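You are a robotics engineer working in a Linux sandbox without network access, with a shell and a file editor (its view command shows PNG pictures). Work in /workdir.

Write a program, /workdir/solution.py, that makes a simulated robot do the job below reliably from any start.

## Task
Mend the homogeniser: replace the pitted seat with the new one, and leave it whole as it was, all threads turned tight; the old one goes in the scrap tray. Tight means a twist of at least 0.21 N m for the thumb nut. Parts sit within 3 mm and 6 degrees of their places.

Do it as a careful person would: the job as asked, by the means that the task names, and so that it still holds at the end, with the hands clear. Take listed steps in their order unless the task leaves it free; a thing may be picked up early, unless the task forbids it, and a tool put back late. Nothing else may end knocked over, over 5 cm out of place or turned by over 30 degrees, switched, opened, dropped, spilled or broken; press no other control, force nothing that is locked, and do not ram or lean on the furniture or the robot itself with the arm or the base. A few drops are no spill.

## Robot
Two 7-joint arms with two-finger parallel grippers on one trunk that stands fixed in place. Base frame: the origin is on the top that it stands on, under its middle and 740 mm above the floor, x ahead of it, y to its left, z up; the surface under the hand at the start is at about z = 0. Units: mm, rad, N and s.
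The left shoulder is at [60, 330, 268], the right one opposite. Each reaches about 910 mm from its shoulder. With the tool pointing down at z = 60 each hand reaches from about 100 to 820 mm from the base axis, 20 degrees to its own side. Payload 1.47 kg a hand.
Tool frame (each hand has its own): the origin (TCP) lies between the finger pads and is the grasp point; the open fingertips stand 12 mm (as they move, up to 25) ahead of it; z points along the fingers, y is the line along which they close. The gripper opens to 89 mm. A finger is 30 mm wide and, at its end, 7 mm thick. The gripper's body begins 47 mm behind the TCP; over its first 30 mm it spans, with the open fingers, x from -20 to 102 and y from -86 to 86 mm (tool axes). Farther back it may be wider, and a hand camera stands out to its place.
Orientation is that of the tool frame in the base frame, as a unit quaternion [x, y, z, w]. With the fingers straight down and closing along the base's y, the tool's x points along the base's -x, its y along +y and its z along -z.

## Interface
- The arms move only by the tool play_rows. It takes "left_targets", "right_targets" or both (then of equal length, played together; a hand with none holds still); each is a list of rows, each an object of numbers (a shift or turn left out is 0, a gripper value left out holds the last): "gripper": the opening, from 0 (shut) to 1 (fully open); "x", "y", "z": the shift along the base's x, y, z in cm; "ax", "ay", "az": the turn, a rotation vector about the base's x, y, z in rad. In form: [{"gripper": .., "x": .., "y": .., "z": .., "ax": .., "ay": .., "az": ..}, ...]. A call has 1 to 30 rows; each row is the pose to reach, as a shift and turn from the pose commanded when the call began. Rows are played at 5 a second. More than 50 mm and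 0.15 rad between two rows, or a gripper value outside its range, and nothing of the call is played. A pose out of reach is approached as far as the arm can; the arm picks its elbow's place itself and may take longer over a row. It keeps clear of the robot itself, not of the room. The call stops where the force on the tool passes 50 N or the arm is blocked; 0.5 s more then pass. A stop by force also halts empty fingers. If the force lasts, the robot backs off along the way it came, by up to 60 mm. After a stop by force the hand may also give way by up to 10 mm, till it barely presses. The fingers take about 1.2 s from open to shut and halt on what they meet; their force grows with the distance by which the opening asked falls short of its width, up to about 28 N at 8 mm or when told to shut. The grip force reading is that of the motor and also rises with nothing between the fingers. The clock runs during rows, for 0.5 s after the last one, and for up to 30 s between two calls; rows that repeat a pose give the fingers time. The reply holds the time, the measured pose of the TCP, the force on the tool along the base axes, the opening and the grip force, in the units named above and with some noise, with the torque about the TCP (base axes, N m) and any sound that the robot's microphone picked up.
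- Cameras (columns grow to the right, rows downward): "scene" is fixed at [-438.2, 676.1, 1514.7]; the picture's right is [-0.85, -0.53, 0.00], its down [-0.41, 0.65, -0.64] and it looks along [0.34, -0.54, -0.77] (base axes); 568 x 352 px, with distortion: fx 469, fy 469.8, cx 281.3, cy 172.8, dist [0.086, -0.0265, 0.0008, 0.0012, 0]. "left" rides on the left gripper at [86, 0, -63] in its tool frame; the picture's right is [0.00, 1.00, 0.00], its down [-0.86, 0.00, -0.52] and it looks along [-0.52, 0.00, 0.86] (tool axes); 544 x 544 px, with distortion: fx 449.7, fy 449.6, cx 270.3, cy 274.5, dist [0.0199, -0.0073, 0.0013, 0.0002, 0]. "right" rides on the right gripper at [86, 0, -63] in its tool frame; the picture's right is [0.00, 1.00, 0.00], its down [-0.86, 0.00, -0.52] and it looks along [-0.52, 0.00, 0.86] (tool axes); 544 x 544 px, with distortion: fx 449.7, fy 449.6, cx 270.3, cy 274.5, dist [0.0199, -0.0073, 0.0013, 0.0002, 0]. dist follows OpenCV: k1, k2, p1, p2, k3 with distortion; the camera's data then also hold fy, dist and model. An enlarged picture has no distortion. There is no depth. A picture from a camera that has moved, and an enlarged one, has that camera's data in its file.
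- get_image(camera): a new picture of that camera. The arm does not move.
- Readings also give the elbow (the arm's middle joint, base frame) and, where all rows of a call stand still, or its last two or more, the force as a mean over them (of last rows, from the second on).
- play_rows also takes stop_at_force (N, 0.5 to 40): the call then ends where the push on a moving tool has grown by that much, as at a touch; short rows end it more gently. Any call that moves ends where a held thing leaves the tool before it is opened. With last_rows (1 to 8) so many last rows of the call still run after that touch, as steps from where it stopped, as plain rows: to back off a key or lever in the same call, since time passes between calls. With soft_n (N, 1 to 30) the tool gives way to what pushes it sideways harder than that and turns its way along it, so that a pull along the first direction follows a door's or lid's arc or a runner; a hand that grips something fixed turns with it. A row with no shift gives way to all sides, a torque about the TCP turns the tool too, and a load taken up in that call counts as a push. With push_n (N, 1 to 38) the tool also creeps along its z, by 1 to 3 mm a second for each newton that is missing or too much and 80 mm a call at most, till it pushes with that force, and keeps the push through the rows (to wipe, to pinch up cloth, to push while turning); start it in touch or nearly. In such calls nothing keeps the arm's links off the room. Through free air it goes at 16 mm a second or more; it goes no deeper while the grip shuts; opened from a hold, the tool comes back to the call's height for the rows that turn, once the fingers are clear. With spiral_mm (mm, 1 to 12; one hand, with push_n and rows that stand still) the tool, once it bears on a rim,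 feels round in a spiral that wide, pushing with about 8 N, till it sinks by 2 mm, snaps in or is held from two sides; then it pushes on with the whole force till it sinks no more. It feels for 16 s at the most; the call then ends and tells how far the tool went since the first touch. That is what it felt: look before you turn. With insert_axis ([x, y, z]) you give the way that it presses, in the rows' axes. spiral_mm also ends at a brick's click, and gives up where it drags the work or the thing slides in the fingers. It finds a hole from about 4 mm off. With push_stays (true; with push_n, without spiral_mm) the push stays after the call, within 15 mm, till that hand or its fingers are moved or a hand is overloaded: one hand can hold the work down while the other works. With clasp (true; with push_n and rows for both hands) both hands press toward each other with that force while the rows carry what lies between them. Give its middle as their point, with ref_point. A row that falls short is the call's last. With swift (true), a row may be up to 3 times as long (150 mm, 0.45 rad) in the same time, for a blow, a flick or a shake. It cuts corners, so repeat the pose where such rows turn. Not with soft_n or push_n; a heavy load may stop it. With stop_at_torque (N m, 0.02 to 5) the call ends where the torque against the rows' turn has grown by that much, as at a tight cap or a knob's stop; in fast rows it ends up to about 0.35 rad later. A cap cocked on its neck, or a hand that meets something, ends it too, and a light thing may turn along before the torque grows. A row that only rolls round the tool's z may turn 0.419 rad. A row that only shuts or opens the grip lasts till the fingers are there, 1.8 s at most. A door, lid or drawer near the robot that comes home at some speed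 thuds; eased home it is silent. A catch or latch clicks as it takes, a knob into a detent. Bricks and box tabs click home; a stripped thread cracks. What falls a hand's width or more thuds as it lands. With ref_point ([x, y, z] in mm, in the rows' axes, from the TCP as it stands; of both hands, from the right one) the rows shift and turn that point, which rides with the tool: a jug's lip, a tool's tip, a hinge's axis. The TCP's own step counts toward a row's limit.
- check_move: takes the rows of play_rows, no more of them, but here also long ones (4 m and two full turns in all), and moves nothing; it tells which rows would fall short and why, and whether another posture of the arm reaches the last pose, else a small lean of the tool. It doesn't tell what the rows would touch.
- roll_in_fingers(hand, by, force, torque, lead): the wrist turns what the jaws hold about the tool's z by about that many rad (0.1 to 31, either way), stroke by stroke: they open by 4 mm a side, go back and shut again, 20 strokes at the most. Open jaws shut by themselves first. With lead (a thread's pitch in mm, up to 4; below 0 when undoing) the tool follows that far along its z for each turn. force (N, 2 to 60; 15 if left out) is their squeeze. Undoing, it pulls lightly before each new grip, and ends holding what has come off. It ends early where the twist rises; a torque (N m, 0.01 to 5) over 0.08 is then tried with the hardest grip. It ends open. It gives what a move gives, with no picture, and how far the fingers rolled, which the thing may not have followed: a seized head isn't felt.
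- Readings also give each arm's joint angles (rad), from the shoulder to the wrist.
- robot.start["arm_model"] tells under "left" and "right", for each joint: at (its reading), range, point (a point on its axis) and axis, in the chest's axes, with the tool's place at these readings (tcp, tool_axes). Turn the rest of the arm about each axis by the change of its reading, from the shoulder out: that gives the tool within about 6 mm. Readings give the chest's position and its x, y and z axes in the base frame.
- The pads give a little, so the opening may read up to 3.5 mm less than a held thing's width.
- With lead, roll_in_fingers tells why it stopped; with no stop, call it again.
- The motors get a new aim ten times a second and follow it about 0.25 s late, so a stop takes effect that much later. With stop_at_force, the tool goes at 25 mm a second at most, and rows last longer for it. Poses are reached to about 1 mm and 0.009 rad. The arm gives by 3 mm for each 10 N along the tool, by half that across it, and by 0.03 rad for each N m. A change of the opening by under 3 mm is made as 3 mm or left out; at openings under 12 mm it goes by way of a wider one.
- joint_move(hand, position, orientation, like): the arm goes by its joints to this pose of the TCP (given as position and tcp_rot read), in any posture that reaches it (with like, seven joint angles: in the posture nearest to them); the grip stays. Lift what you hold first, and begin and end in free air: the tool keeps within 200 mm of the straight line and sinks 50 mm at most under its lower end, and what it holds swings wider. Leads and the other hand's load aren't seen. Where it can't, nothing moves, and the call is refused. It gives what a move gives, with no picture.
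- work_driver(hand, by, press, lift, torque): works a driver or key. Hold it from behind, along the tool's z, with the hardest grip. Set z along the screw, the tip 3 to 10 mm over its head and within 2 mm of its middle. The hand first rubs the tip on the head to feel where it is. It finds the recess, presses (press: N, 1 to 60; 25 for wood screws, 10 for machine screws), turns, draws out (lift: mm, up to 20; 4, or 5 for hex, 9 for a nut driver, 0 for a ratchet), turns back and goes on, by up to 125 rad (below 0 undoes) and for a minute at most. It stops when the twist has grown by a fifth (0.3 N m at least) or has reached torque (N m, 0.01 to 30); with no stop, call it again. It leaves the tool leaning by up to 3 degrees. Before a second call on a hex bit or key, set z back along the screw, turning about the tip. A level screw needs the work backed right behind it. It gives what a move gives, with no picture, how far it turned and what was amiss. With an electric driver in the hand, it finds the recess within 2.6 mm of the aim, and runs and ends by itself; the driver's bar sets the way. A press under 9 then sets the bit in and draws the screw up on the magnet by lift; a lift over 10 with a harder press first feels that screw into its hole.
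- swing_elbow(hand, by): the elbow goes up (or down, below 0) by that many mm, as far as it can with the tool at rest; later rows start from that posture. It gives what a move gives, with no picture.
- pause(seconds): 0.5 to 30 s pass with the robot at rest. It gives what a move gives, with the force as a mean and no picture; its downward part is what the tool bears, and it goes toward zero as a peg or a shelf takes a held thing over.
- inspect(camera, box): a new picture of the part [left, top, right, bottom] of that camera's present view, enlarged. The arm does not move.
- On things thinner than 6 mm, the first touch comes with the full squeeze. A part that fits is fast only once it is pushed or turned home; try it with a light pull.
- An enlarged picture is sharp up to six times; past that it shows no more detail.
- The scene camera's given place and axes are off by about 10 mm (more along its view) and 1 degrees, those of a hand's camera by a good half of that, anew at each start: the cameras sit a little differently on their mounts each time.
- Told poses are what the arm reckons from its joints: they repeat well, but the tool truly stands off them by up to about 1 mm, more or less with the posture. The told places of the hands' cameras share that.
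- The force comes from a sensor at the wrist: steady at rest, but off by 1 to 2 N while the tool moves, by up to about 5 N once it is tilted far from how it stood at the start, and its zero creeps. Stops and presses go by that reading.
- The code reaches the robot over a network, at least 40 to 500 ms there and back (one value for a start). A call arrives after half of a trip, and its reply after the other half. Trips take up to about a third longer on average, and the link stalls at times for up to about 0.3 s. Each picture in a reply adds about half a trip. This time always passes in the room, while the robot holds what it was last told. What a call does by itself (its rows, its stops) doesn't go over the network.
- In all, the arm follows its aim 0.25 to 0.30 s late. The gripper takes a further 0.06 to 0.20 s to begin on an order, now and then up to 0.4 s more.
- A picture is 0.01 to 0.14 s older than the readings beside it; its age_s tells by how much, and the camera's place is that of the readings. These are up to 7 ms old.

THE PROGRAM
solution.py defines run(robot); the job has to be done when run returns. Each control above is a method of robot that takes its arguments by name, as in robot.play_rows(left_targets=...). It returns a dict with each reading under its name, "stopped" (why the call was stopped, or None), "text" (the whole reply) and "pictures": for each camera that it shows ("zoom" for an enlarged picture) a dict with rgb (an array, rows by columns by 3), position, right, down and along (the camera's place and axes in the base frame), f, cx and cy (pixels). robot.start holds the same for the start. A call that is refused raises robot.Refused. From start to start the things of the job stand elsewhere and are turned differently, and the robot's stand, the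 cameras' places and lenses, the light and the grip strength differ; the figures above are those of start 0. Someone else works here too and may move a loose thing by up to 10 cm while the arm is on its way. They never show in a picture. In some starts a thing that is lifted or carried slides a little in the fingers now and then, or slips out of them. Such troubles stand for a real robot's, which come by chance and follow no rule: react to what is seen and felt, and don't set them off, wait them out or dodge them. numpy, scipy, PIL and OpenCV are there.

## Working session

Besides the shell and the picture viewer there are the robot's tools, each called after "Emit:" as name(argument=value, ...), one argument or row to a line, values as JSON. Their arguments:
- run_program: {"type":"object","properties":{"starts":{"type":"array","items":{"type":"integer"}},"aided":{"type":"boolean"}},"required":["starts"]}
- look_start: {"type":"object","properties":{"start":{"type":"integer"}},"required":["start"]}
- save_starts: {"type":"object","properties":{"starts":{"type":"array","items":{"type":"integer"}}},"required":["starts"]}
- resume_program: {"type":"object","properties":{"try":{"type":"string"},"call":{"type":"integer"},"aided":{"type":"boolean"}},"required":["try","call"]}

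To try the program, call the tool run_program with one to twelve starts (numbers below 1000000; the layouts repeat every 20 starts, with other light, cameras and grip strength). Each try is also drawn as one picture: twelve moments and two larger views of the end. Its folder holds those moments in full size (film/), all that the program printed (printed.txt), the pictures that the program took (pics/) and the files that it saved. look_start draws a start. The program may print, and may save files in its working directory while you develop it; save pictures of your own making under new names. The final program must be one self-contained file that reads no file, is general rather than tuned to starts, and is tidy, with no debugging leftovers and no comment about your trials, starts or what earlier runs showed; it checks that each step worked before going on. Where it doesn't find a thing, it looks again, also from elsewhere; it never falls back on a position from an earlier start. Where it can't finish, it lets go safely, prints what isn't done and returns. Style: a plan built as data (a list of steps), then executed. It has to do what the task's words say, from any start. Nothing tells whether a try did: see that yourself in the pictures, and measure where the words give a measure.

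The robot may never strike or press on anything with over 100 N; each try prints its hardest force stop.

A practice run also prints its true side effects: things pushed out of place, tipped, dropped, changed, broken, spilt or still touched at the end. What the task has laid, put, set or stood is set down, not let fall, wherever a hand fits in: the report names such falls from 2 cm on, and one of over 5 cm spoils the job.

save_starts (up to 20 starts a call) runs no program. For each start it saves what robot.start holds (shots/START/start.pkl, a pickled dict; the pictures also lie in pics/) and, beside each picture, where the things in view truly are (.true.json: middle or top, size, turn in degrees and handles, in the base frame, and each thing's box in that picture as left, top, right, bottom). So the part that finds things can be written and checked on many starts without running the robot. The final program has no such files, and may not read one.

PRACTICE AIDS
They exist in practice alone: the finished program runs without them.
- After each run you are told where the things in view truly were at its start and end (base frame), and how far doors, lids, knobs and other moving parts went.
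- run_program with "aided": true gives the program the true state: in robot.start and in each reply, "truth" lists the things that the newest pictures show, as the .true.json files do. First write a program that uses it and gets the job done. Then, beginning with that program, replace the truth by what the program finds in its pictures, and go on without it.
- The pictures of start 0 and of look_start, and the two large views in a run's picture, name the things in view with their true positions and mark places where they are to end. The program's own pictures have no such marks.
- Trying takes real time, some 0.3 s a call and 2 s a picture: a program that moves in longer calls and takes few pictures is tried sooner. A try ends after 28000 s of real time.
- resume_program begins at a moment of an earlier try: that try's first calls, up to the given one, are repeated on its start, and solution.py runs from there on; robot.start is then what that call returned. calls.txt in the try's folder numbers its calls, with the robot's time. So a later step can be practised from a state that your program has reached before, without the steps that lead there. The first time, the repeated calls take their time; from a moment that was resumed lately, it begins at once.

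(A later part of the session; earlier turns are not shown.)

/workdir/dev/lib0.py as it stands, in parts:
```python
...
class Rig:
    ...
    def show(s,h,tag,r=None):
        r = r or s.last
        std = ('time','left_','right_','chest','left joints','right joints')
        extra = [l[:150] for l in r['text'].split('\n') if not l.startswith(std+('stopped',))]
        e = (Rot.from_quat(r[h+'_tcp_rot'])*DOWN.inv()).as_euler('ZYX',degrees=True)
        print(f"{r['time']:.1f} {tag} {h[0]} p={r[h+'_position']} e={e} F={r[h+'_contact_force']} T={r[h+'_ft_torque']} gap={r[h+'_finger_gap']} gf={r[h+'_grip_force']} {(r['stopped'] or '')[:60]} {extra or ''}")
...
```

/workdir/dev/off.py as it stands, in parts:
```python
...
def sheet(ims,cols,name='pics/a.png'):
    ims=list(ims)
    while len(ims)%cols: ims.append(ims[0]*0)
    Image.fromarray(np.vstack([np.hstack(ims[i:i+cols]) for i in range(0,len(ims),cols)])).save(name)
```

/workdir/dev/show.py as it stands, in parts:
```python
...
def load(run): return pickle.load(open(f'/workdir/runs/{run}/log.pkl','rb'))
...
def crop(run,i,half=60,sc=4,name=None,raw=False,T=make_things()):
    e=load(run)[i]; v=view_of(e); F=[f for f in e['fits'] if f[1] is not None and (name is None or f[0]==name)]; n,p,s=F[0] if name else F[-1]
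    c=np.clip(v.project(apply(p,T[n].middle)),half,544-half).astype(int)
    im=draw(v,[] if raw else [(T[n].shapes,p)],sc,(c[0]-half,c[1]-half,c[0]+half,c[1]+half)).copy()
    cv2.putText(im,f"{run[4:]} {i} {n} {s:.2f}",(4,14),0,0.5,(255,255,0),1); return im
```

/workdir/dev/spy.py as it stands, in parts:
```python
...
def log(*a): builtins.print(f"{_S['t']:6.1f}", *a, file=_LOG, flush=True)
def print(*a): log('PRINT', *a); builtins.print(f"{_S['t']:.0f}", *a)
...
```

```bash
cd /workdir && cat src/6_job.py
```

```text
# ------------------------------------------------------------------------------------------------ the job

CLEARANCE = 25.0    # kept under the hand and what it holds on the way
STROKE = 170.0      # of the wrist, in turning a nut
TIGHT = 0.38        # N m

# Places of the TCP, with y to the hand's own side, from which it looks over the bench.
SURVEY = ((300, 130, 420), (330, 470, 420))
# Shifts from the block, heights, and turns of the wrist, from which a camera's mount is measured.
CALIBRATION = ((0, 0, 240, 0), (0, 0, 200, 65), (-30, 30, 260, 30), (0, 0, 200, -65), (20, -20, 180, -20))
# Shifts that are tried in turn where a part does not slide home.
FEEL = ((0, 0), (0, 0), (0.8, 0), (-0.8, 0), (0, 0.8), (0, -0.8), (1.6, 0), (-1.6, 0), (0, 1.6), (0, -1.6))


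class Job:
    def __init__(self, robot):
        self.scene, self.bench = Scene(), Bench()
        self.things, self.block = self.scene.things, self.scene.things["block"]
        self.hands = [Hand(robot, side) for side in ("left", "right")]
        self.hand = self.hands[0]       # the one at work; the other one rests

    # ---- getting about

    def use(self, hand):
        if hand is not self.hand:
            self.travel(self.hand.rest)
            self.hand = hand

    def handiest(self, *poses):
        return min(self.hands, key=lambda hand: sum(map(hand.stretch, poses)) + 0.05 * (hand is not self.hand))

    def travel(self, goal, gap=None):
        """Takes the hand to the goal by the lowest of a few ways round and over what stands on the bench."""
        hand, held = self.hand, self.hand.held
        start, turn, body = hand.aim, hand.turn_to(goal), hull(max(hand.gap, gap or 0))
        if held:
            load = [apply(inverse(hand.pose) @ thing.pose, thing.points[::3]) for thing in self.scene.load(held)]
            body = np.vstack([body, *load])
        ground = self.bench.heights(self.scene.besides(held), margin=12)
        step = step_between(start, turned(goal, -turn))
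        share = np.linspace(0, 1, 2 + int(max(np.linalg.norm(step[:2]) / 20, abs(turn) / 8)))
        aside = np.cross(unit(step[:3] * (1, 1, 0)), (0, 0, 1)) * np.sin(np.pi * share)[:, None]
        ways = []
        for bend, turning in itertools.product((0, -70, 70, -150, 150), (share, share * 2, share * 2 - 1)):
            way = [shift(*bend * side) @ turned(stepped(start, step * part), turn * np.clip(done, 0, 1))
                   for part, side, done in zip(share, aside, turning)]
            levels = np.array([self.bench.lowest(ground, body, pose) + CLEARANCE for pose in way])
            if not held:
                levels = np.maximum(levels, [pose[2, 3] for pose in way])
            levels = ndimage.grey_closing(ndimage.maximum_filter1d(levels, 3), 9, mode="nearest")
            cost = levels.mean() + levels.max() / 2 + abs(bend) / 5 + 50 * max(map(hand.stretch, way))
            ways.append((cost, [at_height(pose, z) for pose, z in zip(way, levels)]))
        way = min(ways, key=lambda item: item[0])[1]
        way[0] = at_height(way[0], max(way[0][2, 3], start[2, 3]))
        way[-1] = at_height(way[-1], max(way[-1][2, 3], goal[2, 3]))
        way = [start, *way, goal]
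        hand.play([pose for one, other in zip(way, way[1:]) if np.abs(one - other).max() > 1e-6
                   for pose in line(one, other, 25 if held else 45)], None if held else gap)

    def effort(self, thing):
        """A measure of how ill a pose of the tool suits the arm, and the room round the thing."""
        ground = self.bench.heights(self.scene.besides(thing.chain()[0]), margin=8)
        body = hull(thing.width + 20)
        return lambda tool: self.hand.strain(tool) + max(0, self.bench.lowest(ground, body, tool) - tool[2, 3]) / 40

    def best_grip(self, thing):
        """The pose in which to take the thing; on the block, the fingers must pass beside the studs."""
        turns = range(0, 360, 30 if thing.round and not thing.fitted else 180)
        x, y, z = thing.pose[:3, 3]
        return min((pointing_down(x, y, z + thing.grasp, yaw_of(thing.pose) + turn) for turn in turns),
                   key=self.effort(thing))

    # ---- finding things

    def find(self, thing, gap=None):
        """Brings the hand over the thing, and makes sure of its pose and of those of the things that bear it."""
        self.scene.dead_ends = []
        for attempt in range(5):
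            under = self.block if self.block in thing.chain() else thing
            top = max(apply(other.pose, other.points)[:, 2].max() for other in self.scene.load(under))
            height = max(top + 68, 130, 2.2 * under.radius) if under is not self.block else 190
            self.travel(pointing_down(*under.pose[:2, 3], height, heading_of(self.best_grip(thing))), gap)
            view = self.hand.look()
            missing = next((link for link in thing.chain() if not self.scene.confirm(view, link)), None)
            if missing is None:
                return
            if attempt:
                self.scene.dead_ends.append(missing.pose)
            self.hunt(missing, view)
        raise Trouble(f"the {thing.name} is not where it seemed to be")

    def hunt(self, thing, view):
        """Looks for a thing that is not where it was, in the given view and then from ever farther off."""
        (x, y), side = thing.pose[:2, 3], self.hand.sign
        stations = [(x - 40, y, 300), (x - 40, y + 150, 420), (x - 40, y - 150, 420),
                    *((ahead, side * aside, z) for ahead, aside, z in SURVEY)]
        while not self.scene.discover([view], thing):
            if not stations:
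                raise Trouble(f"the {thing.name} is nowhere to be seen")
            x, y, z = stations.pop(0)
            self.travel(pointing_down(max(x, 200), y, z, 0, 25), FULL_GAP)
            view = self.hand.look()

    # ---- taking and placing

    def lower(self, z, force):
        """Goes down towards the height till the hand meets that force, and returns by how much it fell short."""
        self.hand.move_to_height(z, 4, stop_at_force=force)
        return self.hand.pose[2, 3] - z

    def reach_for(self, thing, grip):
        """Brings the open fingers down round the thing."""
        hand, root = self.hand, thing.chain()[0]
        top = max(apply(other.pose, other.points)[:, 2].max() for other in self.scene.load(root))
        self.travel(at_height(grip, hand.aim[2, 3]), thing.width + 18)
        hand.move_to_height(min(top + 35, hand.aim[2, 3]))
        if self.lower(grip[2, 3], 6) > 2.5:
            raise Trouble(f"the fingers met something on their way to the {thing.name}")

    def lift(self):
        """Draws the held thing straight up till it is free of the block or the bench."""
        hand, thing = self.hand, self.hand.held
        free = STUD_TOP + 8 if apart(thing.pose, self.block.pose) < 60 else 30
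        if hand.move_to_height(hand.aim[2, 3] + max(0, free - thing.pose[2, 3]), 5, stop_at_force=15):
            raise Trouble(f"the {thing.name} caught on something as it was lifted")

    def take(self, thing):
        """Picks up a thing that has just been found."""
        self.reach_for(thing, self.best_grip(thing))
        self.hand.grip(0)
        self.hand.seize(thing)
        self.lift()

    def tool_for(self, pose, turns=(0,)):
        """The pose of the tool that brings the held thing to the pose; a round thing may be turned, too."""
        thing = self.hand.held
        return min((pose @ spin("z", turn) @ inverse(thing.offset) for turn in (turns if thing.round else (0,))),
                   key=self.effort(thing))

    def release(self):
        hand = self.hand
        thing = hand.let_go()
        hand.grip(thing.width + 18)
        hand.move_to_height(hand.aim[2, 3] + 40, 12)
        return thing

    def lay(self, pose):
        """Sets the held thing down at the pose."""
        hand, thing = self.hand, self.hand.held
        tool = self.tool_for(pose, range(0, 360, 30))
        self.travel(shift(z=CLEARANCE + 5) @ tool)
        standing = tool @ thing.offset
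        self.scene.confirm(hand.look(), thing)
        tool = standing @ inverse(thing.offset)
        hand.move(shift(z=12) @ tool, 8, stop_at_force=4)
        if self.lower(tool[2, 3] - 5, 3) > 5 + 6:
            raise Trouble(f"something is in the way where the {thing.name} is to stand")
        self.release()
        thing.put(standing, self.scene.tray_at(standing))

    def free_spot(self, near):
        """A pose on the bare bench, close to the given one, where the held thing can stand and be taken again."""
        thing, effort = self.hand.held, self.effort(self.hand.held)
        spots = self.bench.spots(self.scene.besides(thing), max(thing.radius + 25, 55))
        spots = spots[np.argsort(np.linalg.norm(spots - near[:3, 3], axis=1))[:150]]
        poses = [upright(*spot, yaw_of(thing.pose)) for spot in spots]
        if not poses:
            raise Trouble(f"there is no room on the bench for the {thing.name}")
        return min(poses, key=lambda pose: effort(pose @ inverse(thing.offset)) + apart(pose, near) / 200)

    def fetch(self, thing, goal):
        """Picks up the thing with a hand that can take it to the goal; the other may first bring it nearer."""
        self.use(self.handiest(thing.pose, thing.pose, goal))
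        self.find(thing, thing.width + 18)
        self.take(thing)
        if self.hand.stretch(goal) > 1.4:
            self.lay(self.free_spot(shift(250)))
            self.use(self.handiest(goal))
            self.find(thing, thing.width + 18)
            self.take(thing)

    def slide_home(self):
        """Lines the held part up over its place, by eye, and lowers it as far as it goes by itself."""
        hand, thing = self.hand, self.hand.held
        rest = THREAD_START if "nut" in thing.name else thing.place[2, 3]
        turns = range(0, 360, 30 if "nut" in thing.name else 180)
        about = yaw_of(inverse(thing.place) @ self.tool_for(thing.place, turns) @ thing.offset)

        def over(x=0.0, y=0.0):
            return at_height(thing.place, STUD_TOP + 7) @ shift(x, y) @ spin("z", about) @ inverse(thing.offset)

        self.travel(over())
        for offset in FEEL:
            for _ in range(3):
                view = hand.look()
                if not (self.scene.confirm(view, self.block) and self.scene.confirm(view, thing)):
                    raise Trouble(f"the {thing.name} and the block cannot be seen in line")
                miss = step_between(hand.pose, over(*offset))
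                if np.linalg.norm(miss[:2]) < 0.35 and np.linalg.norm(miss[3:]) < 0.008:
                    break
                hand.move(stepped(hand.aim, miss), 4)
            start = hand.aim[2, 3]
            self.lower(start - (thing.pose[2, 3] - rest) - 4, 8)
            if thing.pose[2, 3] < rest + 2.5:
                return
            hand.move_to_height(start, 10)
        raise Trouble(f"the {thing.name} does not slide home")

    # ---- turning nuts

    def meet(self, nut):
        """Brings the open fingers round a nut that has just been found; returns the middle of the wrist's strokes."""
        hand, effort = self.hand, self.effort(nut)
        x, y, z = nut.pose[:3, 3]
        ahead = pointing_down(x, y, z + nut.grasp, hand.bearing(nut.pose))
        middle = min((turned(ahead, turn) for turn in range(-60, 61, 15)),
                     key=lambda pose: sum(effort(turned(pose, STROKE * part)) for part in np.linspace(-0.5, 0.5, 7)))
        self.reach_for(nut, middle)
        return heading_of(middle)

    def regrip(self, nut, heading):
        hand = self.hand
        hand.play(line(hand.aim, turned(hand.aim, wrap(heading - heading_of(hand.aim))), 10, 0.4))
        hand.grip(0)
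        if abs(hand.gap - nut.width) > 4:
            raise Trouble(f"the fingers missed the {nut.name}")

    def wind(self, nut, rise):
        """Turns a nut, stroke by stroke, so that it rises or sinks by so much, or till it meets a stop."""
        middle, degrees = self.meet(nut), 360 * rise / PITCH
        strokes = int(np.ceil(abs(degrees) / STROKE))
        for _ in range(strokes):
            self.regrip(nut, middle - degrees / strokes / 2)
            stopped = self.hand.turn(degrees / strokes, **({"stop_at_torque": 0.15} if rise < 0 else {}))
            self.hand.grip(nut.width + 12)
            if stopped:
                break

    # ---- the steps of the plan

    def survey(self):
        """Looks over the bench with both hands, and finds the block and the trays."""
        views = []
        for hand in self.hands[::-1]:
            self.use(hand)
            for ahead, aside, z in SURVEY:
                self.travel(pointing_down(ahead, aside * hand.sign, z, 0, 25), FULL_GAP)
                views.append(hand.look())
        for thing in (self.block, *self.scene.trays):
            if not self.scene.discover(views, thing):
                raise Trouble(f"the {thing.name} is nowhere to be seen")
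        self.bench.learn(views, self.scene.known())

    def calibrate(self, side):
        """Measures how a hand's camera sits on its mount, from views of the block from several sides."""
        self.use(next(hand for hand in self.hands if hand.side == side))
        hand, block, sightings = self.hand, self.block, []
        for x, y, z, turn in CALIBRATION:
            self.travel(pointing_down(*block.pose[:2, 3] + (x, y), z, hand.bearing(block.pose) + turn))
            view = hand.look()
            pose, score = self.scene.recognise(view, block, [block.pose], grid(20, 2.5, (-9, 0, 9)),
                                               (8, 8, 8, 2, 2, 3), 2, with_load=True)
            if score > SURE:
                sightings.append((view.pose, pose))
            elif not sightings:
                self.hunt(block, view)
        if len(sightings) < 4:
            raise Trouble("the block cannot be made out from all sides")
        change, pose = hand_eye(sightings, block.points[::8], block.pose)
        hand.mount = hand.mount @ change
        block.put(pose)

    def unscrew(self, name):
        nut = self.things[name]
        self.use(self.handiest(nut.pose))
        self.find(nut, nut.width + 18)
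        if nut.fitted:
            self.wind(nut, max(0, THREAD_START - 1 - nut.pose[2, 3]))
            if not any("come off" in self.hand.roll(by=-12, lead=-PITCH, force=25) for _ in range(4)):
                raise Trouble(f"the {name} does not come off")
            nut.put(at_height(nut.pose, self.hand.pose[2, 3] - nut.grasp), self.block)
            self.hand.seize(nut)
            self.lift()
            self.lay(self.free_spot(self.block.pose))
            self.find(nut)

    def take_off(self, name):
        thing = self.things[name]
        self.use(self.handiest(thing.pose))
        self.find(thing, thing.width + 18)
        if thing.fitted:
            self.take(thing)
            self.lay(self.free_spot(self.block.pose))
            self.find(thing)

    def scrap(self, name):
        thing, tray = self.things[name], self.things["scrap tray"]
        self.use(self.handiest(tray.pose))
        self.find(tray)
        self.fetch(thing, tray.pose)
        self.lay(tray.pose @ shift(z=TRAY_FLOOR))
        self.find(thing)
        if thing.on is not tray:
            raise Trouble(f"the {name} is not in the {tray.name}")

    def fit(self, name):
        thing = self.things[name]
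        if thing.fitted:
            self.use(self.handiest(thing.pose))
            self.find(thing, thing.width + 18)
        if not (thing.fitted if "nut" in name else thing.is_home()):
            self.fetch(thing, thing.place)
            self.slide_home()
            self.release()
            self.find(thing)
        if not (thing.fitted if "nut" in name else thing.is_home()):
            raise Trouble(f"the {name} does not sit right")

    def run_down(self, name):
        """Screws a nut down to its own height and no farther, so that the yoke stays level on the spring."""
        nut = self.things[name]
        self.use(self.handiest(nut.pose))
        for _ in range(5):
            self.find(nut, nut.width + 18)
            proud = nut.pose[2, 3] - nut.place[2, 3]
            if not nut.fitted:
                break
            if proud < 0.7:
                return
            self.wind(nut, 0.2 - proud)
        raise Trouble(f"the {name} does not run down its thread")

    def tighten(self, name):
        nut, hand = self.things[name], self.hand
        self.find(nut, nut.width + 18)
        middle = self.meet(nut)
        for _ in range(6):
            self.regrip(nut, middle + STROKE / 2)
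            gone, step, twists = 0.0, 1.5, []
            while gone < STROKE:
                hand.turn(-step)
                gone, twists = gone + step, twists + [hand.twist]
                if twists[-1] > TIGHT or len(twists) >= 10 and min(twists[-10:]) > 0.7 * TIGHT:
                    hand.grip(nut.width + 18)
                    return
                step = 1.5 if twists[-1] > 0.22 else 4 if twists[-1] > 0.07 else min(2 * step, 15)
            hand.grip(nut.width + 12)
        raise Trouble(f"the {name} does not get tight")

    def inspect(self, *names):
        for name in names:
            thing = self.things[name]
            self.use(self.handiest(thing.pose))
            self.find(thing)
            if not thing.is_home():
                raise Trouble(f"the {name} does not sit right")

    # ---- after a trouble, and at the end

    def free_hand(self):
        """Sets down what the hand holds, opens it and draws it up."""
        hand, thing = self.hand, self.hand.held
        if thing and apart(thing.pose, thing.place) < 5 and thing.pose[2, 3] < STUD_TOP:
            self.lower(hand.aim[2, 3] - (thing.pose[2, 3] - thing.place[2, 3]), 5)
            self.release()
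        elif thing:
            self.lay(self.free_spot(thing.pose))
        else:
            hand.grip(min(max(hand.gap + 12, 40), FULL_GAP))
        hand.move_to_height(max(hand.aim[2, 3], 190), 12)

    def stand_clear(self):
        self.travel(self.hand.rest)
```

```bash
cd /workdir && cat dev/spy.py dev/ed.py dev/off.py dev/show.py dev/t8.py dev/build.sh
```

```text
# ---------------- spy (development only)
import builtins, pickle, time as _time, traceback
_LOG = open('log.txt', 'w'); _SHOTS = []; _S = dict(t=0, truth={}, job=None, read=None)
def log(*a): builtins.print(f"{_S['t']:6.1f}", *a, file=_LOG, flush=True)
def print(*a): log('PRINT', *a); builtins.print(f"{_S['t']:.0f}", *a)
def _f(p): return f"({p[0,3]:.1f},{p[1,3]:.1f},{p[2,3]:.1f} y{yaw_of(p):.1f} t{tilt_of(p):.1f})"
_NAMES = {'block': 'homogeniser block', 'guide': 'valve guide', 'plunger': 'valve plunger', 'spring': 'valve spring', 'first nut': 'thumb nut', 'second nut': 'thumb nut'}
def _true(thing, pose):
    L = _S['truth'].get(_NAMES.get(thing.name, thing.name))
    if not L or pose is None: return ''
    c = apply(pose, thing.middle); t = min(L, key=lambda t: np.linalg.norm(c - t['centre']))
    return f"err {np.round(c - t['centre'], 1)} true yaw {t['yaw']} tilt {t['tilt']}"
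class _Spy:
    def __init__(s, r): s.r = r; s.start = r.start; s.Refused = r.Refused; s.n = 0
    def __getattr__(s, name):
        def call(**kw):
            r = getattr(s.r, name)(**kw); s.n += 1
            if r.get('truth'):
                for n in {t['name'] for t in r['truth']}: _S['truth'][n] = [t for t in r['truth'] if t['name'] == n]
            if 'time' in r: _S['t'] = r['time']
            if name != 'get_image':
                h = kw.get('hand') or ('left' if 'left_targets' in kw else 'right'); rows = kw.get(h + '_targets', [])
                P = frame(r[h + '_position'], Rotation.from_quat(r[h + '_tcp_rot']))
                extra = [l[:170] for l in r['text'].split('\n') if l.strip() and not l.startswith(('time', 'left_', 'right_', 'chest', 'left joints', 'right joints', 'stopped', 'stops so'))]
                log(f"  #{s.n} {h[0]} {name[:4]}{len(rows)} {r[h+'_position']} h{heading_of(P):.0f} F{r[h+'_contact_force']} Tz{r[h+'_ft_torque'][2]} g{r[h+'_finger_gap']} J{np.degrees(r[h+'_joint angles']).round().astype(int).tolist()}".replace(', ',','), (r['stopped'] or '')[:90], extra or '')
            else: _S['pic'] = r['pictures'][kw['camera']]
            return r
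        return call
def _wrap(cls, name, after=None, before=None):
    old = getattr(cls, name)
    def new(self, *a, **k):
        if before: before(self, *a, **k)
        out = old(self, *a, **k)
        if after: after(self, out, *a, **k)
        return out
    setattr(cls, name, new)
def _looked(hand, view):
    job = _S['job']
    _SHOTS.append(dict(tag=_S.get('step', ''), hand=hand.side, pic=_S['pic'], cam=view.pose, tool=hand.pose, gap=hand.gap, white=view.white, truth=dict(_S['truth']), t=_S['t'], fits=[],
        belief={t.name: (getattr(t.on, 'name', None) if not isinstance(t.on, Hand) else 'HAND', t.pose) for t in job.scene.known()}))
    log(f"  look {len(_SHOTS)-1}")
def _recognised(scene, out, view, thing, *a, **k):
    _SHOTS[-1]['fits'].append((thing.name, *out))
    log(f"    see {thing.name} {out[1]:.2f}", '' if out[0] is None else _f(out[0]), _true(thing, out[0]), 'HELD' if isinstance(thing.on, Hand) else '')
_wrap(Hand, 'look', _looked); _wrap(Scene, 'recognise', _recognised)
_wrap(Job, '__init__', lambda job, *a: _S.update(job=job))
for _n in {s[0] for s in PLAN} | {'free_hand'}:
    _wrap(Job, _n, before=lambda job, *a, _n=_n: (_S.update(step=f"{_n} {' '.join(a)}"), log('STEP', _n, *a, f"cpu {_time.process_time():.0f}")))
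_wrap(Job, 'calibrate', lambda job, *a: log('mount', job.hand.side, np.round(step_between(np.eye(4), job.hand.mount) * ([1]*3 + [57.3]*3), 2), _f(job.block.pose)))
_run = run
def run(robot):
    try: _run(_Spy(robot))
    except Exception: print(traceback.format_exc()[-900:])
    finally: pickle.dump(_SHOTS, open('log.pkl', 'wb'))
def sub(f,a,b,n=1):
    import glob
    f=glob.glob(f'/workdir/src/{f}*')[0] if len(f)==1 else f
    s=open(f).read(); assert s.count(a)==n,(f,a,s.count(a)); open(f,'w').write(s.replace(a,b))
import glob,pickle,sys,time
exec(''.join(open(f).read() for f in sorted(glob.glob('/workdir/src/*.py'))))
from PIL import Image
np.set_printoptions(precision=2,suppress=True,linewidth=180)
def draw(v,bodies,sc=2,box=None,others=()):
    im=cv2.resize(v.rgb.astype(np.uint8),None,fx=sc,fy=sc,interpolation=cv2.INTER_CUBIC)
    for sh,pose in bodies:
        P,n,w=v.outline(sh,pose,others)
        for p in (v.project(P[::2])+.5)*sc-.5: cv2.circle(im,(int(round(p[0]*4)),int(round(p[1]*4))),4,(255,0,0),-1,cv2.LINE_AA,2)
    if box: im=im[box[1]*sc:box[3]*sc,box[0]*sc:box[2]*sc]
    return im
def sheet(ims,cols,name='pics/a.png'):
    ims=list(ims)
    while len(ims)%cols: ims.append(ims[0]*0)
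    Image.fromarray(np.vstack([np.hstack(ims[i:i+cols]) for i in range(0,len(ims),cols)])).save(name)
# show.py RUN cols scale idx...   draws the fits of each look
exec(open('/workdir/dev/off.py').read())
def load(run): return pickle.load(open(f'/workdir/runs/{run}/log.pkl','rb'))
def view_of(e): return View(e['pic'],e['cam'],[Placed(b,e['tool']) for b in fingers(e['gap'])],e['white'])
if __name__=='__main__':
    L=load(sys.argv[1]); T=make_things(); ims=[]; sc=float(sys.argv[3])
    for i in sys.argv[4:]:
        raw=i.endswith('r'); i=int(i.rstrip('r')); e=L[i]; v=view_of(e)
        im=draw(v,[] if raw else [(T[n].shapes,p) for n,p,s in e['fits'] if p is not None],2)
        im=cv2.resize(im,None,fx=sc/2,fy=sc/2,interpolation=cv2.INTER_AREA)
        cv2.putText(im,f"{i} {e['tag']} "+' '.join(f'{s:.2f}' for n,p,s in e['fits'][:4]),(4,14),0,0.5,(255,255,0),1); ims.append(im)
    sheet(ims,int(sys.argv[2]))
def crop(run,i,half=60,sc=4,name=None,raw=False,T=make_things()):
    e=load(run)[i]; v=view_of(e); F=[f for f in e['fits'] if f[1] is not None and (name is None or f[0]==name)]; n,p,s=F[0] if name else F[-1]
    c=np.clip(v.project(apply(p,T[n].middle)),half,544-half).astype(int)
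    im=draw(v,[] if raw else [(T[n].shapes,p)],sc,(c[0]-half,c[1]-half,c[0]+half,c[1]+half)).copy()
    cv2.putText(im,f"{run[4:]} {i} {n} {s:.2f}",(4,14),0,0.5,(255,255,0),1); return im
exec(open('dev/off.py').read())
from scipy.spatial.transform import Rotation
def mkview(e,cal,white=None):
    h=e['hand']; told=camera_pose(e['pic'])
    tool=frame(e['read'][h+'_position'],Rotation.from_quat(e['read'][h+'_tcp_rot']))
    v=View(e['pic'],told@cal.get(h,np.eye(4)),[Placed(b,tool) for b in fingers(e['read'][h+'_finger_gap'])],white)
    v.tool=tool; return v
def tpose(t): return upright(*t['centre'][:2],t['foot_top_z'][0],t['yaw'])
if __name__=='__main__':
  for f in sorted(glob.glob('runs/009_*/log.pkl')+glob.glob('runs/011_*/log.pkl')):
    L=pickle.load(open(f,'rb')); S=Scene(); t0=time.time()
    E=[e for e in L if e['tag']=='survey']; truth=L[-1]['truth'] if '009' in f else E[-1]['truth']; white={}
    V=[]
    for e in E[::-1]:
        v=mkview(e,{},white.get(e['hand'])); white[e['hand']]=v.white; V.append(v)
    out=f[5:17]
    for name,tn in (('block','homogeniser block'),('scrap tray','scrap tray'),('spares tray','spares tray')):
        th=S.things[name]; res=[]
        for v in V:
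            sh=grid(760,6); sh=sh[(sh[:,0]>60)&(sh[:,0]<520)]
            m=ndimage.binary_erosion(~v.bare(),iterations=10) if name=='block' else ndimage.binary_closing(v.coloured(th.colour),iterations=8)
            P=sh+th.middle*(0,0,.5); sh=sh[v.shows(P)&v.pick(m,P)]
            if len(sh)==0: continue
            p,sc=S.recognise(v,th,[spin('z',a) for a in range(-180,0,6)],sh,(8,8,5,.5,.5,5),(),S.whole(th) if name=='block' else None,blur=3)
            if p is not None: res.append((round(sc,2),int(apart(p,tpose(truth[tn][0]))),int(wrap(2*(yaw_of(p)-truth[tn][0]['yaw']))/2)))
        out+=f' {name[:3]} '+' '.join(f'{a:.2f}/{b}/{c}' for a,b,c in sorted(res,reverse=True))
    print(out,round(time.time()-t0,1),flush=True)
#!/bin/bash
cd /workdir; cat src/*.py > dev/final.py; cp dev/final.py solution.py
if [ "$1" = spy ]; then cat dev/spy.py $2 >> solution.py; fi
python3 -m py_compile solution.py && wc -l dev/final.py
```

View /workdir/start0/pics/000_left.png

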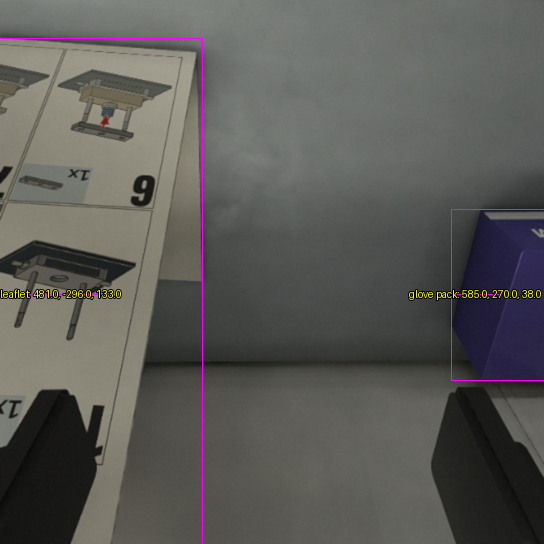

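```bash
cd /workdir && grep -n "STEP\|PRINT" runs/014_start16/log.txt | head -60; grep -c . runs/014_start16/log.txt; ls runs/014_start16; python3 - <<'E'
import pickle
L=pickle.load(open('runs/014_start16/log.pkl','rb'))
print(L[10]['truth'].keys()); print(L[10]['truth']['thumb nut'][0])
E
```

```text
1:   0.0 STEP survey cpu 0
26:  36.8 STEP calibrate left cpu 15
44:  77.8 STEP calibrate right cpu 18
63: 113.7 STEP unscrew first nut cpu 21
136: 250.0 STEP unscrew second nut cpu 22
210: 385.1 STEP take_off yoke cpu 23
230: 410.9 STEP take_off guide cpu 24
250: 439.4 STEP scrap pitted seat cpu 25
277: 492.4 STEP fit new seat cpu 26
390: 631.5 PRINT fit new seat: the new seat does not slide home
391: 631.5 STEP free_hand cpu 36
400: 644.1 STEP fit new seat cpu 37
502: 745.2 STEP fit guide cpu 44
548: 800.2 STEP fit plunger cpu 48
554: 802.2 STEP fit spring cpu 48
610: 851.8 PRINT fit spring: the spring is nowhere to be seen
611: 851.8 STEP free_hand cpu 54
614: 853.9 STEP fit spring cpu 54
637: 879.0 PRINT fit spring: the spring is nowhere to be seen
638: 879.0 STEP free_hand cpu 56
641: 881.2 STEP fit spring cpu 56
664: 906.4 PRINT fit spring: the spring is nowhere to be seen
665: 906.4 STEP free_hand cpu 58
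668: 908.6 STEP fit spring cpu 58
691: 933.7 PRINT fit spring: the spring is nowhere to be seen
692: 933.7 STEP free_hand cpu 60
695: 935.8 STEP fit spring cpu 60
718: 960.7 PRINT fit spring: the spring is nowhere to be seen
719: 960.7 STEP free_hand cpu 62
723: 965.3 PRINT Not done: fit spring; fit yoke; fit second nut; fit first nut; run_down first nut; run_down second nut; tighten second nut; tighten first nut; tighten second nut; inspect yoke first nut second nut
723
calls.txt
film
film.png
log.pkl
log.txt
pics
printed.txt
solution.py
dict_keys(['valve plunger', 'yoke', 'new seat', 'valve guide', 'scrap', 'valve spring', 'homogeniser block', 'thumb nut', 'scrap tray', 'leaflet', 'spares tray'])
{'name': 'thumb nut', 'centre': [254.0, -106.0, 114.0], 'size': [30.0, 30.0, 17.0], 'yaw': -119.0, 'tilt': 0, 'foot_top_z': [106.0, 123.0]}
```

```bash
cd /workdir && sed -n 277,330p runs/014_start16/log.txt | cut -c1-190; echo ...; sed -n 502,575p runs/014_start16/log.txt | cut -c1-190
```

```text
 492.4 STEP fit new seat cpu 26
 496.7   #223 r play16 [330.0,-619.8,399.7] h0 F[-0.6,0.0,0.6] Tz0.0 g41.5 J[23,-28,-51,103,-21,95,-27]  
 502.6   #224 l play26 [345.5,168.0,130.3] h-28 F[-0.2,-0.4,-0.3] Tz0.0 g42.3 J[16,-19,14,153,6,46,-3]  
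 502.6   look 30
 502.6     see spares tray 0.89 (353.3,163.5,-0.0 y-88.2 t0.0) err [ 1.3  0.5 -0.5] true yaw -89.0 tilt 0 
 502.6     see new seat 0.56 (344.9,163.1,4.0 y-88.2 t0.0) err [0.9 0.  0. ] true yaw -89.0 tilt 0 
 503.9   #226 l play1 [344.0,162.9,130.1] h-29 F[-0.1,-0.5,-0.3] Tz0.0 g42.3 J[17,-19,14,153,6,46,-3]  
 505.1   #227 l play3 [344.2,162.4,57.5] h-29 F[0.3,-0.4,0.0] Tz0.01 g42.3 J[15,-7,16,157,3,30,-1]  
 507.0   #228 l play6 [344.2,162.3,36.8] h-29 F[0.2,-0.5,-0.2] Tz0.02 g42.3 J[15,-2,16,158,1,25,1]  
 508.4   #229 l play1 [344.3,162.2,36.9] h-29 F[0.1,-0.9,0.0] Tz0.02 g23.5 J[15,-2,16,158,1,25,1]  
 510.3   #230 l play6 [344.4,162.8,62.9] h-29 F[0.1,-0.8,-0.8] Tz0.0 g23.5 J[15,-8,16,157,4,31,-1]  
 515.6   #231 l play23 [234.8,-142.2,161.4] h-119 F[0.0,-0.4,-0.4] Tz0.01 g23.5 J[37,12,34,116,-9,54,-43]  
 515.6   look 31
 515.6     see block 0.89 (235.4,-140.0,0.0 y61.2 t0.0) err [ 1.4  1.  -0.5] true yaw -119.0 tilt 0 
 515.6     see new seat 0.87 (236.3,-138.7,125.7 y-119.5 t0.7) err [ 2.3  3.4 -2.3] true yaw -179.0 tilt 0 HELD
 517.0   #233 l play1 [233.8,-144.5,163.8] h-119 F[0.1,-0.6,-0.9] Tz0.01 g23.5 J[38,13,34,114,-9,56,-42]  
 517.0   look 32
 517.0     see block 0.85 (235.5,-139.9,0.0 y61.2 t0.0) err [ 1.5  1.1 -0.5] true yaw -119.0 tilt 0 
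 517.0     see new seat 0.91 (235.4,-140.7,128.5 y-118.9 t0.2) err [ 2.4  3.2 -2.5] true yaw -179.0 tilt 1 HELD
 518.5   #235 l play1 [233.9,-142.3,162.0] h-119 F[0.2,-0.9,-0.6] Tz0.01 g23.5 J[38,13,34,115,-9,56,-42]  
 518.5   look 33
 518.5     see block 0.88 (235.3,-140.3,0.0 y61.2 t0.0) err [ 1.3  0.7 -0.5] true yaw -119.0 tilt 0 
 518.5     see new seat 0.90 (235.4,-139.3,126.9 y-118.9 t0.2) err [ 2.4  3.7 -2.1] true yaw -179.0 tilt 1 HELD
 520.0   #237 l play1 [233.1,-143.9,163.6] h-119 F[0.2,-0.6,-1.2] Tz0.01 g23.5 J[38,13,34,114,-10,56,-42]  
 526.4   #238 l play28 [233.7,-144.5,62.7] h-119 F[-0.1,-1.0,0.2] Tz0.01 g23.5 J[41,24,30,119,-19,42,-36] stopped in row 28 (left hand): the force on the tool changed by as much as was asked
 529.3   #239 l play11 [233.6,-144.1,164.2] h-119 F[-0.2,-0.4,-1.0] Tz0.0 g23.5 J[37,13,35,114,-10,56,-42]  
 529.3   look 34
 529.3     see block 0.85 (235.2,-139.7,0.0 y61.1 t0.0) err [ 1.2  1.3 -0.5] true yaw -119.0 tilt 0 
 529.3     see new seat 0.89 (235.1,-140.3,128.7 y-118.9 t0.4) err [ 2.1  3.8 -2.3] true yaw -179.0 tilt 0 HELD
 536.3   #241 l play28 [233.9,-144.6,62.6] h-119 F[0.4,-0.9,0.6] Tz0.02 g23.5 J[41,24,30,119,-19,42,-35] stopped in row 28 (left hand): the force on the tool changed by as much as was asked;
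 539.2   #242 l play11 [233.7,-144.1,163.7] h-119 F[-0.3,-0.6,-1.0] Tz0.01 g23.5 J[37,13,35,114,-10,56,-42]  
 539.2   look 35
 539.2     see block 0.84 (235.2,-139.8,0.0 y61.2 t0.0) err [ 1.2  1.2 -0.5] true yaw -119.0 tilt 0 
 539.2     see new seat 0.88 (235.2,-140.7,128.5 y-118.9 t0.6) err [ 2.2  3.3 -2.5] true yaw -179.0 tilt 0 HELD
 540.7   #244 l play1 [233.7,-142.9,163.4] h-119 F[0.1,-1.0,-1.2] Tz0.01 g23.5 J[37,14,35,114,-10,57,-41]  
 540.7   look 36
 540.7     see block 0.84 (235.4,-140.1,0.0 y61.2 t0.0) err [ 1.4  0.9 -0.5] true yaw -119.0 tilt 0 
 540.7     see new seat 0.89 (235.4,-139.1,128.0 y-118.9 t0.2) err [ 2.4  3.8 -3. ] true yaw -179.0 tilt 1 HELD
 547.4   #246 l play27 [233.9,-143.1,62.8] h-119 F[0.3,-0.3,0.2] Tz0.01 g23.5 J[41,24,31,118,-19,43,-35] stopped in row 27 (left hand): the force on the tool changed by as much as was asked;
 550.3   #247 l play11 [233.4,-142.6,162.9] h-119 F[0.1,-0.8,-0.9] Tz0.01 g23.5 J[37,14,35,114,-10,57,-41]  
 550.3   look 37
 550.3     see block 0.86 (235.4,-140.1,0.0 y61.2 t0.0) err [ 1.4  0.9 -0.5] true yaw -119.0 tilt 0 
 550.3     see new seat 0.90 (235.4,-138.8,127.6 y-118.9 t0.6) err [ 2.4  3.2 -2.4] true yaw -179.0 tilt 0 HELD
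 551.7   #249 l play1 [233.1,-145.1,163.1] h-119 F[0.5,0.0,-1.3] Tz0.01 g23.5 J[38,14,35,113,-12,57,-40]  
 551.7   look 38
 551.7     see block 0.84 (235.5,-140.0,0.0 y61.1 t0.0) err [ 1.5  1.  -0.5] true yaw -119.0 tilt 0 
 551.7     see new seat 0.87 (235.2,-140.9,128.0 y-118.8 t0.1) err [ 3.1  4.1 -2. ] true yaw -179.0 tilt 1 HELD
 558.7   #251 l play28 [233.3,-146.0,62.8] h-119 F[-0.2,-0.4,0.1] Tz0.01 g23.5 J[41,25,31,118,-21,44,-34] stopped in row 28 (left hand): the force on the tool changed by as much as was asked
 561.7   #252 l play11 [233.6,-145.0,163.8] h-119 F[0.4,-0.9,-1.3] Tz0.01 g23.5 J[37,14,36,113,-12,57,-40]  
 561.7   look 39
 561.7     see block 0.81 (235.3,-140.1,0.0 y61.2 t0.0) err [ 1.3  0.9 -0.5] true yaw -119.0 tilt 0 
 561.7     see new seat 0.87 (235.5,-141.2,128.6 y-118.8 t0.2) err [ 2.5  3.8 -2.4] true yaw -178.0 tilt 1 HELD
 563.1   #254 l play1 [233.1,-143.6,163.4] h-119 F[0.3,-0.8,-0.8] Tz0.01 g23.5 J[37,14,36,114,-12,57,-40]  
 563.1   look 40
...
 745.2 STEP fit guide cpu 44
 752.4   #356 l play30 [305.1,426.1,351.5] h-31 F[0.0,-0.6,-0.2] Tz0.01 g41.5 J[-5,-43,-10,132,-7,90,-43]  
 755.0   #357 l play10 [329.2,620.5,399.3] h-0 F[0.2,-0.5,-0.9] Tz0.02 g41.5 J[-14,-16,-27,103,-7,91,-41]  
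 761.8   #358 r play30 [216.9,-36.6,186.6] h53 F[-0.2,-0.2,0.4] Tz-0.01 g55.7 J[46,-25,15,147,7,57,3]  
 763.5   #359 r play5 [201.7,41.1,150.0] h61 F[0.0,-0.2,0.3] Tz-0.01 g55.7 J[48,-8,21,139,4,48,5]  
 763.5   look 75
 763.5     see guide 0.67 (202.0,41.0,-0.0 y60.5 t0.0) err [ 1. -1. -0.] true yaw -119.0 tilt 0 
 764.7   #361 r play1 [201.9,40.6,149.9] h61 F[-0.5,-0.3,0.4] Tz-0.02 g55.7 J[48,-8,21,140,4,48,5]  
 765.8   #362 r play2 [201.4,40.8,116.8] h61 F[0.1,-0.6,0.6] Tz-0.01 g55.7 J[48,-4,21,142,3,42,6]  
 770.4   #363 r play20 [202.3,41.3,37.0] h61 F[0.2,-0.3,0.5] Tz-0.02 g55.7 J[48,9,21,144,-6,28,13]  
 771.9   #364 r play1 [201.9,41.1,37.5] h61 F[-0.3,-0.2,0.5] Tz0.0 g38.0 J[48,8,21,144,-6,27,13]  
 773.7   #365 r play6 [202.0,40.8,67.4] h61 F[-0.4,-0.3,-1.6] Tz-0.01 g38.0 J[47,3,22,144,-2,33,10]  
 777.4   #366 r play15 [235.0,-139.9,165.2] h61 F[-0.6,-0.2,-1.9] Tz0.0 g38.0 J[43,-41,4,162,3,58,-16]  
 777.4   look 76
 777.4     see block 0.81 (235.1,-142.2,0.0 y60.6 t0.0) err [ 1.1 -1.2 -0.5] true yaw -119.0 tilt 0 
 777.4     see guide 0.75 (235.2,-141.4,127.1 y60.9 t0.0) err [ 0.2 -1.4 -0.9] true yaw -119.0 tilt 0 HELD
 778.9   #368 r play1 [235.7,-140.6,165.7] h61 F[-0.7,-0.2,-1.8] Tz0.0 g38.0 J[43,-41,4,162,3,58,-17]  
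 778.9   look 77
 778.9     see block 0.81 (235.2,-142.1,0.0 y60.6 t0.0) err [ 1.2 -1.1 -0.5] true yaw -119.0 tilt 0 
 778.9     see guide 0.75 (235.9,-142.0,128.2 y60.9 t0.2) err [ 0.9 -0.9 -0.8] true yaw -119.0 tilt 0 HELD
 780.5   #370 r play1 [234.4,-140.6,165.8] h61 F[-0.9,-0.4,-1.7] Tz-0.01 g38.0 J[43,-41,4,162,3,59,-16]  
 780.5   look 78
 780.5     see block 0.85 (235.2,-141.9,0.0 y60.6 t0.0) err [ 1.2 -0.9 -0.5] true yaw -119.0 tilt 0 
 780.5     see guide 0.75 (234.5,-141.7,127.8 y60.4 t0.2) err [ 0.5 -0.7 -0.2] true yaw -119.0 tilt 0 HELD
 781.8   #372 r play1 [234.9,-141.6,165.7] h61 F[-0.8,-0.3,-1.9] Tz-0.02 g38.0 J[43,-42,4,163,3,58,-16]  
 784.3   #373 r play26 [235.4,-140.9,136.9] h61 F[-0.5,-1.0,-1.8] Tz0.0 g38.0 J[43,-38,4,166,3,52,-16] stopped in row 9 (right hand): the force on the tool changed by as much as was asked; t
 785.6   #374 r play3 [235.2,-141.2,167.0] h61 F[-0.2,-0.6,-1.8] Tz-0.01 g38.0 J[43,-42,4,162,3,59,-16]  
 785.6   look 79
 785.6     see block 0.85 (235.5,-141.9,0.0 y60.6 t0.0) err [ 1.5 -0.9 -0.5] true yaw -119.0 tilt 0 
 785.6     see guide 0.77 (235.9,-142.1,129.1 y60.4 t0.5) err [ 0.8 -1.2 -0.9] true yaw -119.0 tilt 1 HELD
 787.1   #376 r play1 [235.2,-141.0,165.8] h61 F[-0.6,0.4,-1.6] Tz-0.01 g38.0 J[43,-41,4,162,3,59,-17]  
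 787.1   look 80
 787.1     see block 0.82 (235.3,-142.0,0.0 y60.7 t0.0) err [ 1.3 -1.  -0.5] true yaw -119.0 tilt 0 
 787.1     see guide 0.77 (235.4,-142.4,127.4 y61.0 t0.0) err [ 0.4 -1.4 -0.6] true yaw -119.0 tilt 0 HELD
 788.6   #378 r play1 [234.8,-139.9,165.7] h61 F[-0.2,0.0,-1.7] Tz-0.01 g38.0 J[43,-41,4,162,3,59,-16]  
 788.6   look 81
 788.6     see block 0.82 (235.2,-142.0,0.0 y60.6 t0.0) err [ 1.2 -1.  -0.5] true yaw -119.0 tilt 0 
 788.6     see guide 0.78 (235.2,-141.2,127.9 y60.4 t0.0) err [ 0.2 -1.2 -0.1] true yaw -119.0 tilt 0 HELD
 790.0   #380 r play1 [234.9,-141.4,165.9] h61 F[-0.6,-0.4,-2.0] Tz-0.01 g38.0 J[43,-41,4,162,3,59,-16]  
 796.1   #381 r play26 [235.8,-140.8,67.5] h61 F[-0.5,-0.4,-0.8] Tz-0.01 g38.0 J[43,-24,5,171,4,34,-16] stopped in row 26 (right hand): the force on the tool changed by as much as was asked;
 797.4   #382 r play1 [235.0,-141.6,67.5] h61 F[-0.2,-0.5,0.4] Tz-0.01 g55.7 J[43,-25,5,171,4,34,-16]  
 798.9   #383 r play4 [234.6,-141.8,107.2] h61 F[-0.4,-0.6,0.5] Tz-0.01 g55.7 J[43,-33,5,168,4,45,-16]  
 800.2   #384 r play3 [235.6,-142.1,190.4] h61 F[-0.7,-0.3,0.2] Tz-0.01 g55.7 J[42,-43,4,159,3,64,-17]  
 800.2   look 82
 800.2     see block 0.88 (235.2,-141.9,0.0 y60.6 t0.0) err [ 1.2 -0.9 -0.5] true yaw -119.0 tilt 0 
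 800.2     see guide 0.93 (235.7,-142.1,29.1 y60.5 t0.3) err [ 0.7 -1.  -0.9] true yaw -119.0 tilt 0 
 800.2 STEP fit plunger cpu 48
 802.2   #386 r play1 [235.6,-142.0,190.3] h61 F[-0.5,-0.2,0.2] Tz-0.01 g25.5 J[42,-43,4,159,3,64,-17]  
 802.2   look 83
 802.2     see block 0.90 (235.1,-141.9,0.0 y60.7 t0.0) err [ 1.1 -0.9 -0.5] true yaw -119.0 tilt 0 
 802.2     see guide 0.94 (235.7,-142.0,29.4 y60.5 t0.1) err [ 0.7 -0.9 -0.6] true yaw -119.0 tilt 0 
 802.2     see plunger 0.63 (235.7,-141.9,42.5 y60.5 t0.1) err [ 0.6 -0.9  0.5] true yaw -119.0 tilt 0 
 802.2 STEP fit spring cpu 48
 804.3   #388 r play1 [235.6,-142.0,190.3] h61 F[-0.5,-0.3,0.2] Tz-0.01 g38.9 J[42,-43,4,159,3,64,-17]  
 804.3   look 84
 804.3     see block 0.89 (235.1,-141.9,0.0 y60.6 t0.0) err [ 1.1 -0.9 -0.5] true yaw -119.0 tilt 0 
 804.3     see guide 0.96 (235.7,-142.0,29.4 y60.5 t0.2) err [ 0.7 -0.9 -0.6] true yaw -119.0 tilt 0 
 804.3     see plunger 0.63 (235.7,-141.9,42.5 y60.5 t0.2) err [ 0.6 -0.8  0.5] true yaw -119.0 tilt 0 
 804.3     see spring 0.62 (235.7,-141.9,67.7 y60.5 t0.2) err [ 0.7 -0.9 -2.3] true yaw -119.0 tilt 0 
 806.0   #390 r play1 [235.6,-142.0,190.3] h61 F[-0.6,-0.3,0.3] Tz-0.01 g38.9 J[42,-43,4,159,3,64,-17]  
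 806.0   look 85
 806.0     see block 0.88 (235.1,-141.9,0.0 y60.7 t0.0) err [ 1.1 -0.9 -0.5] true yaw -119.0 tilt 0 
 806.0     see guide 0.96 (235.7,-142.0,29.4 y60.5 t0.1) err [ 0.7 -0.9 -0.6] true yaw -119.0 tilt 0 
 806.0     see plunger 0.59 (235.7,-141.9,42.5 y60.5 t0.1) err [ 0.6 -0.8  0.5] true yaw -119.0 tilt 0 
 806.0     see spring 0.65 (235.7,-141.9,67.7 y60.5 t0.1) err [ 0.7 -0.9 -2.3] true yaw -119.0 tilt 0 
 807.8   #392 r play1 [235.6,-142.0,190.3] h61 F[-0.6,-0.3,0.3] Tz-0.01 g38.9 J[42,-43,4,159,3,64,-17]  
 808.9   #393 r play2 [235.6,-142.0,156.1] h61 F[-0.1,-0.5,0.8] Tz-0.01 g38.9 J[42,-40,5,163,4,57,-17]  
 812.5   #394 r play15 [235.7,-142.0,99.6] h61 F[-0.2,-0.4,0.6] Tz-0.01 g38.9 J[42,-32,5,169,4,43,-17]  
 814.0   #395 r play1 [235.7,-142.0,99.7] h61 F[-0.3,-0.4,0.8] Tz-0.01 g20.3 J[42,-32,5,169,4,43,-17]  
 817.2   #396 r play13 [235.8,-142.0,160.9] h61 F[-0.6,-0.2,0.2] Tz-0.03 g20.3 J[42,-41,5,163,4,58,-17]  
 818.5   #397 r play3 [236.1,-141.5,160.1] h61 F[-0.5,-0.3,-0.1] Tz-0.01 g20.3 J[42,-40,5,163,4,57,-17]  
 818.5   look 86
 818.5     see block 0.87 (234.9,-142.0,0.0 y60.6 t0.0) err [ 0.9 -1.  -0.5] true yaw -119.0 tilt 0 
 818.5     see spring 0.57 (232.2,-149.1,123.7 y60.7 t3.9) err [-3.4 -6.4 -6.3] true yaw -119.0 tilt 0 HELD
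```

```bash
cd /workdir && cat > dev/t10.py <<'E'
__name__='x'
exec(open('/workdir/dev/show.py').read())
import glob
for run in sorted(glob.glob('runs/01[34]_*')):
    run=run[5:]
    L=load(run)
    for i,e in enumerate(L):
        f=[(n,round(s,2)) for n,p,s in e['fits'] if n in('spring','plunger')]
        if f: print(run,i,e['tag'],f,end=' | ')
    print()
ims=[crop('014_start16',i,55,5,n,True) for i,n in ((84,'spring'),(86,'spring'),(83,'plunger'),(31,'new seat'),(30,'new seat'),(82,'guide'))]
sheet(ims,3)
E
python3 dev/t10.py | cut -c1-600
```

```text
014_start16 83 fit plunger [('plunger', np.float64(0.63))] | 014_start16 84 fit spring [('plunger', np.float64(0.63)), ('spring', np.float64(0.62))] | 014_start16 85 fit spring [('plunger', np.float64(0.59)), ('spring', np.float64(0.65))] | 014_start16 86 fit spring [('spring', np.float64(0.57))] | 014_start16 87 fit spring [('spring', np.float64(0.62))] | 014_start16 88 fit spring [('spring', np.float64(0.59))] | 014_start16 89 fit spring [('plunger', np.float64(0.65)), ('spring', np.float64(0.01)), ('spring', 0.0)] | 014_start16 90 fit spring [('spring', 0.0)] | 014_start16 91 fit spring [('
```

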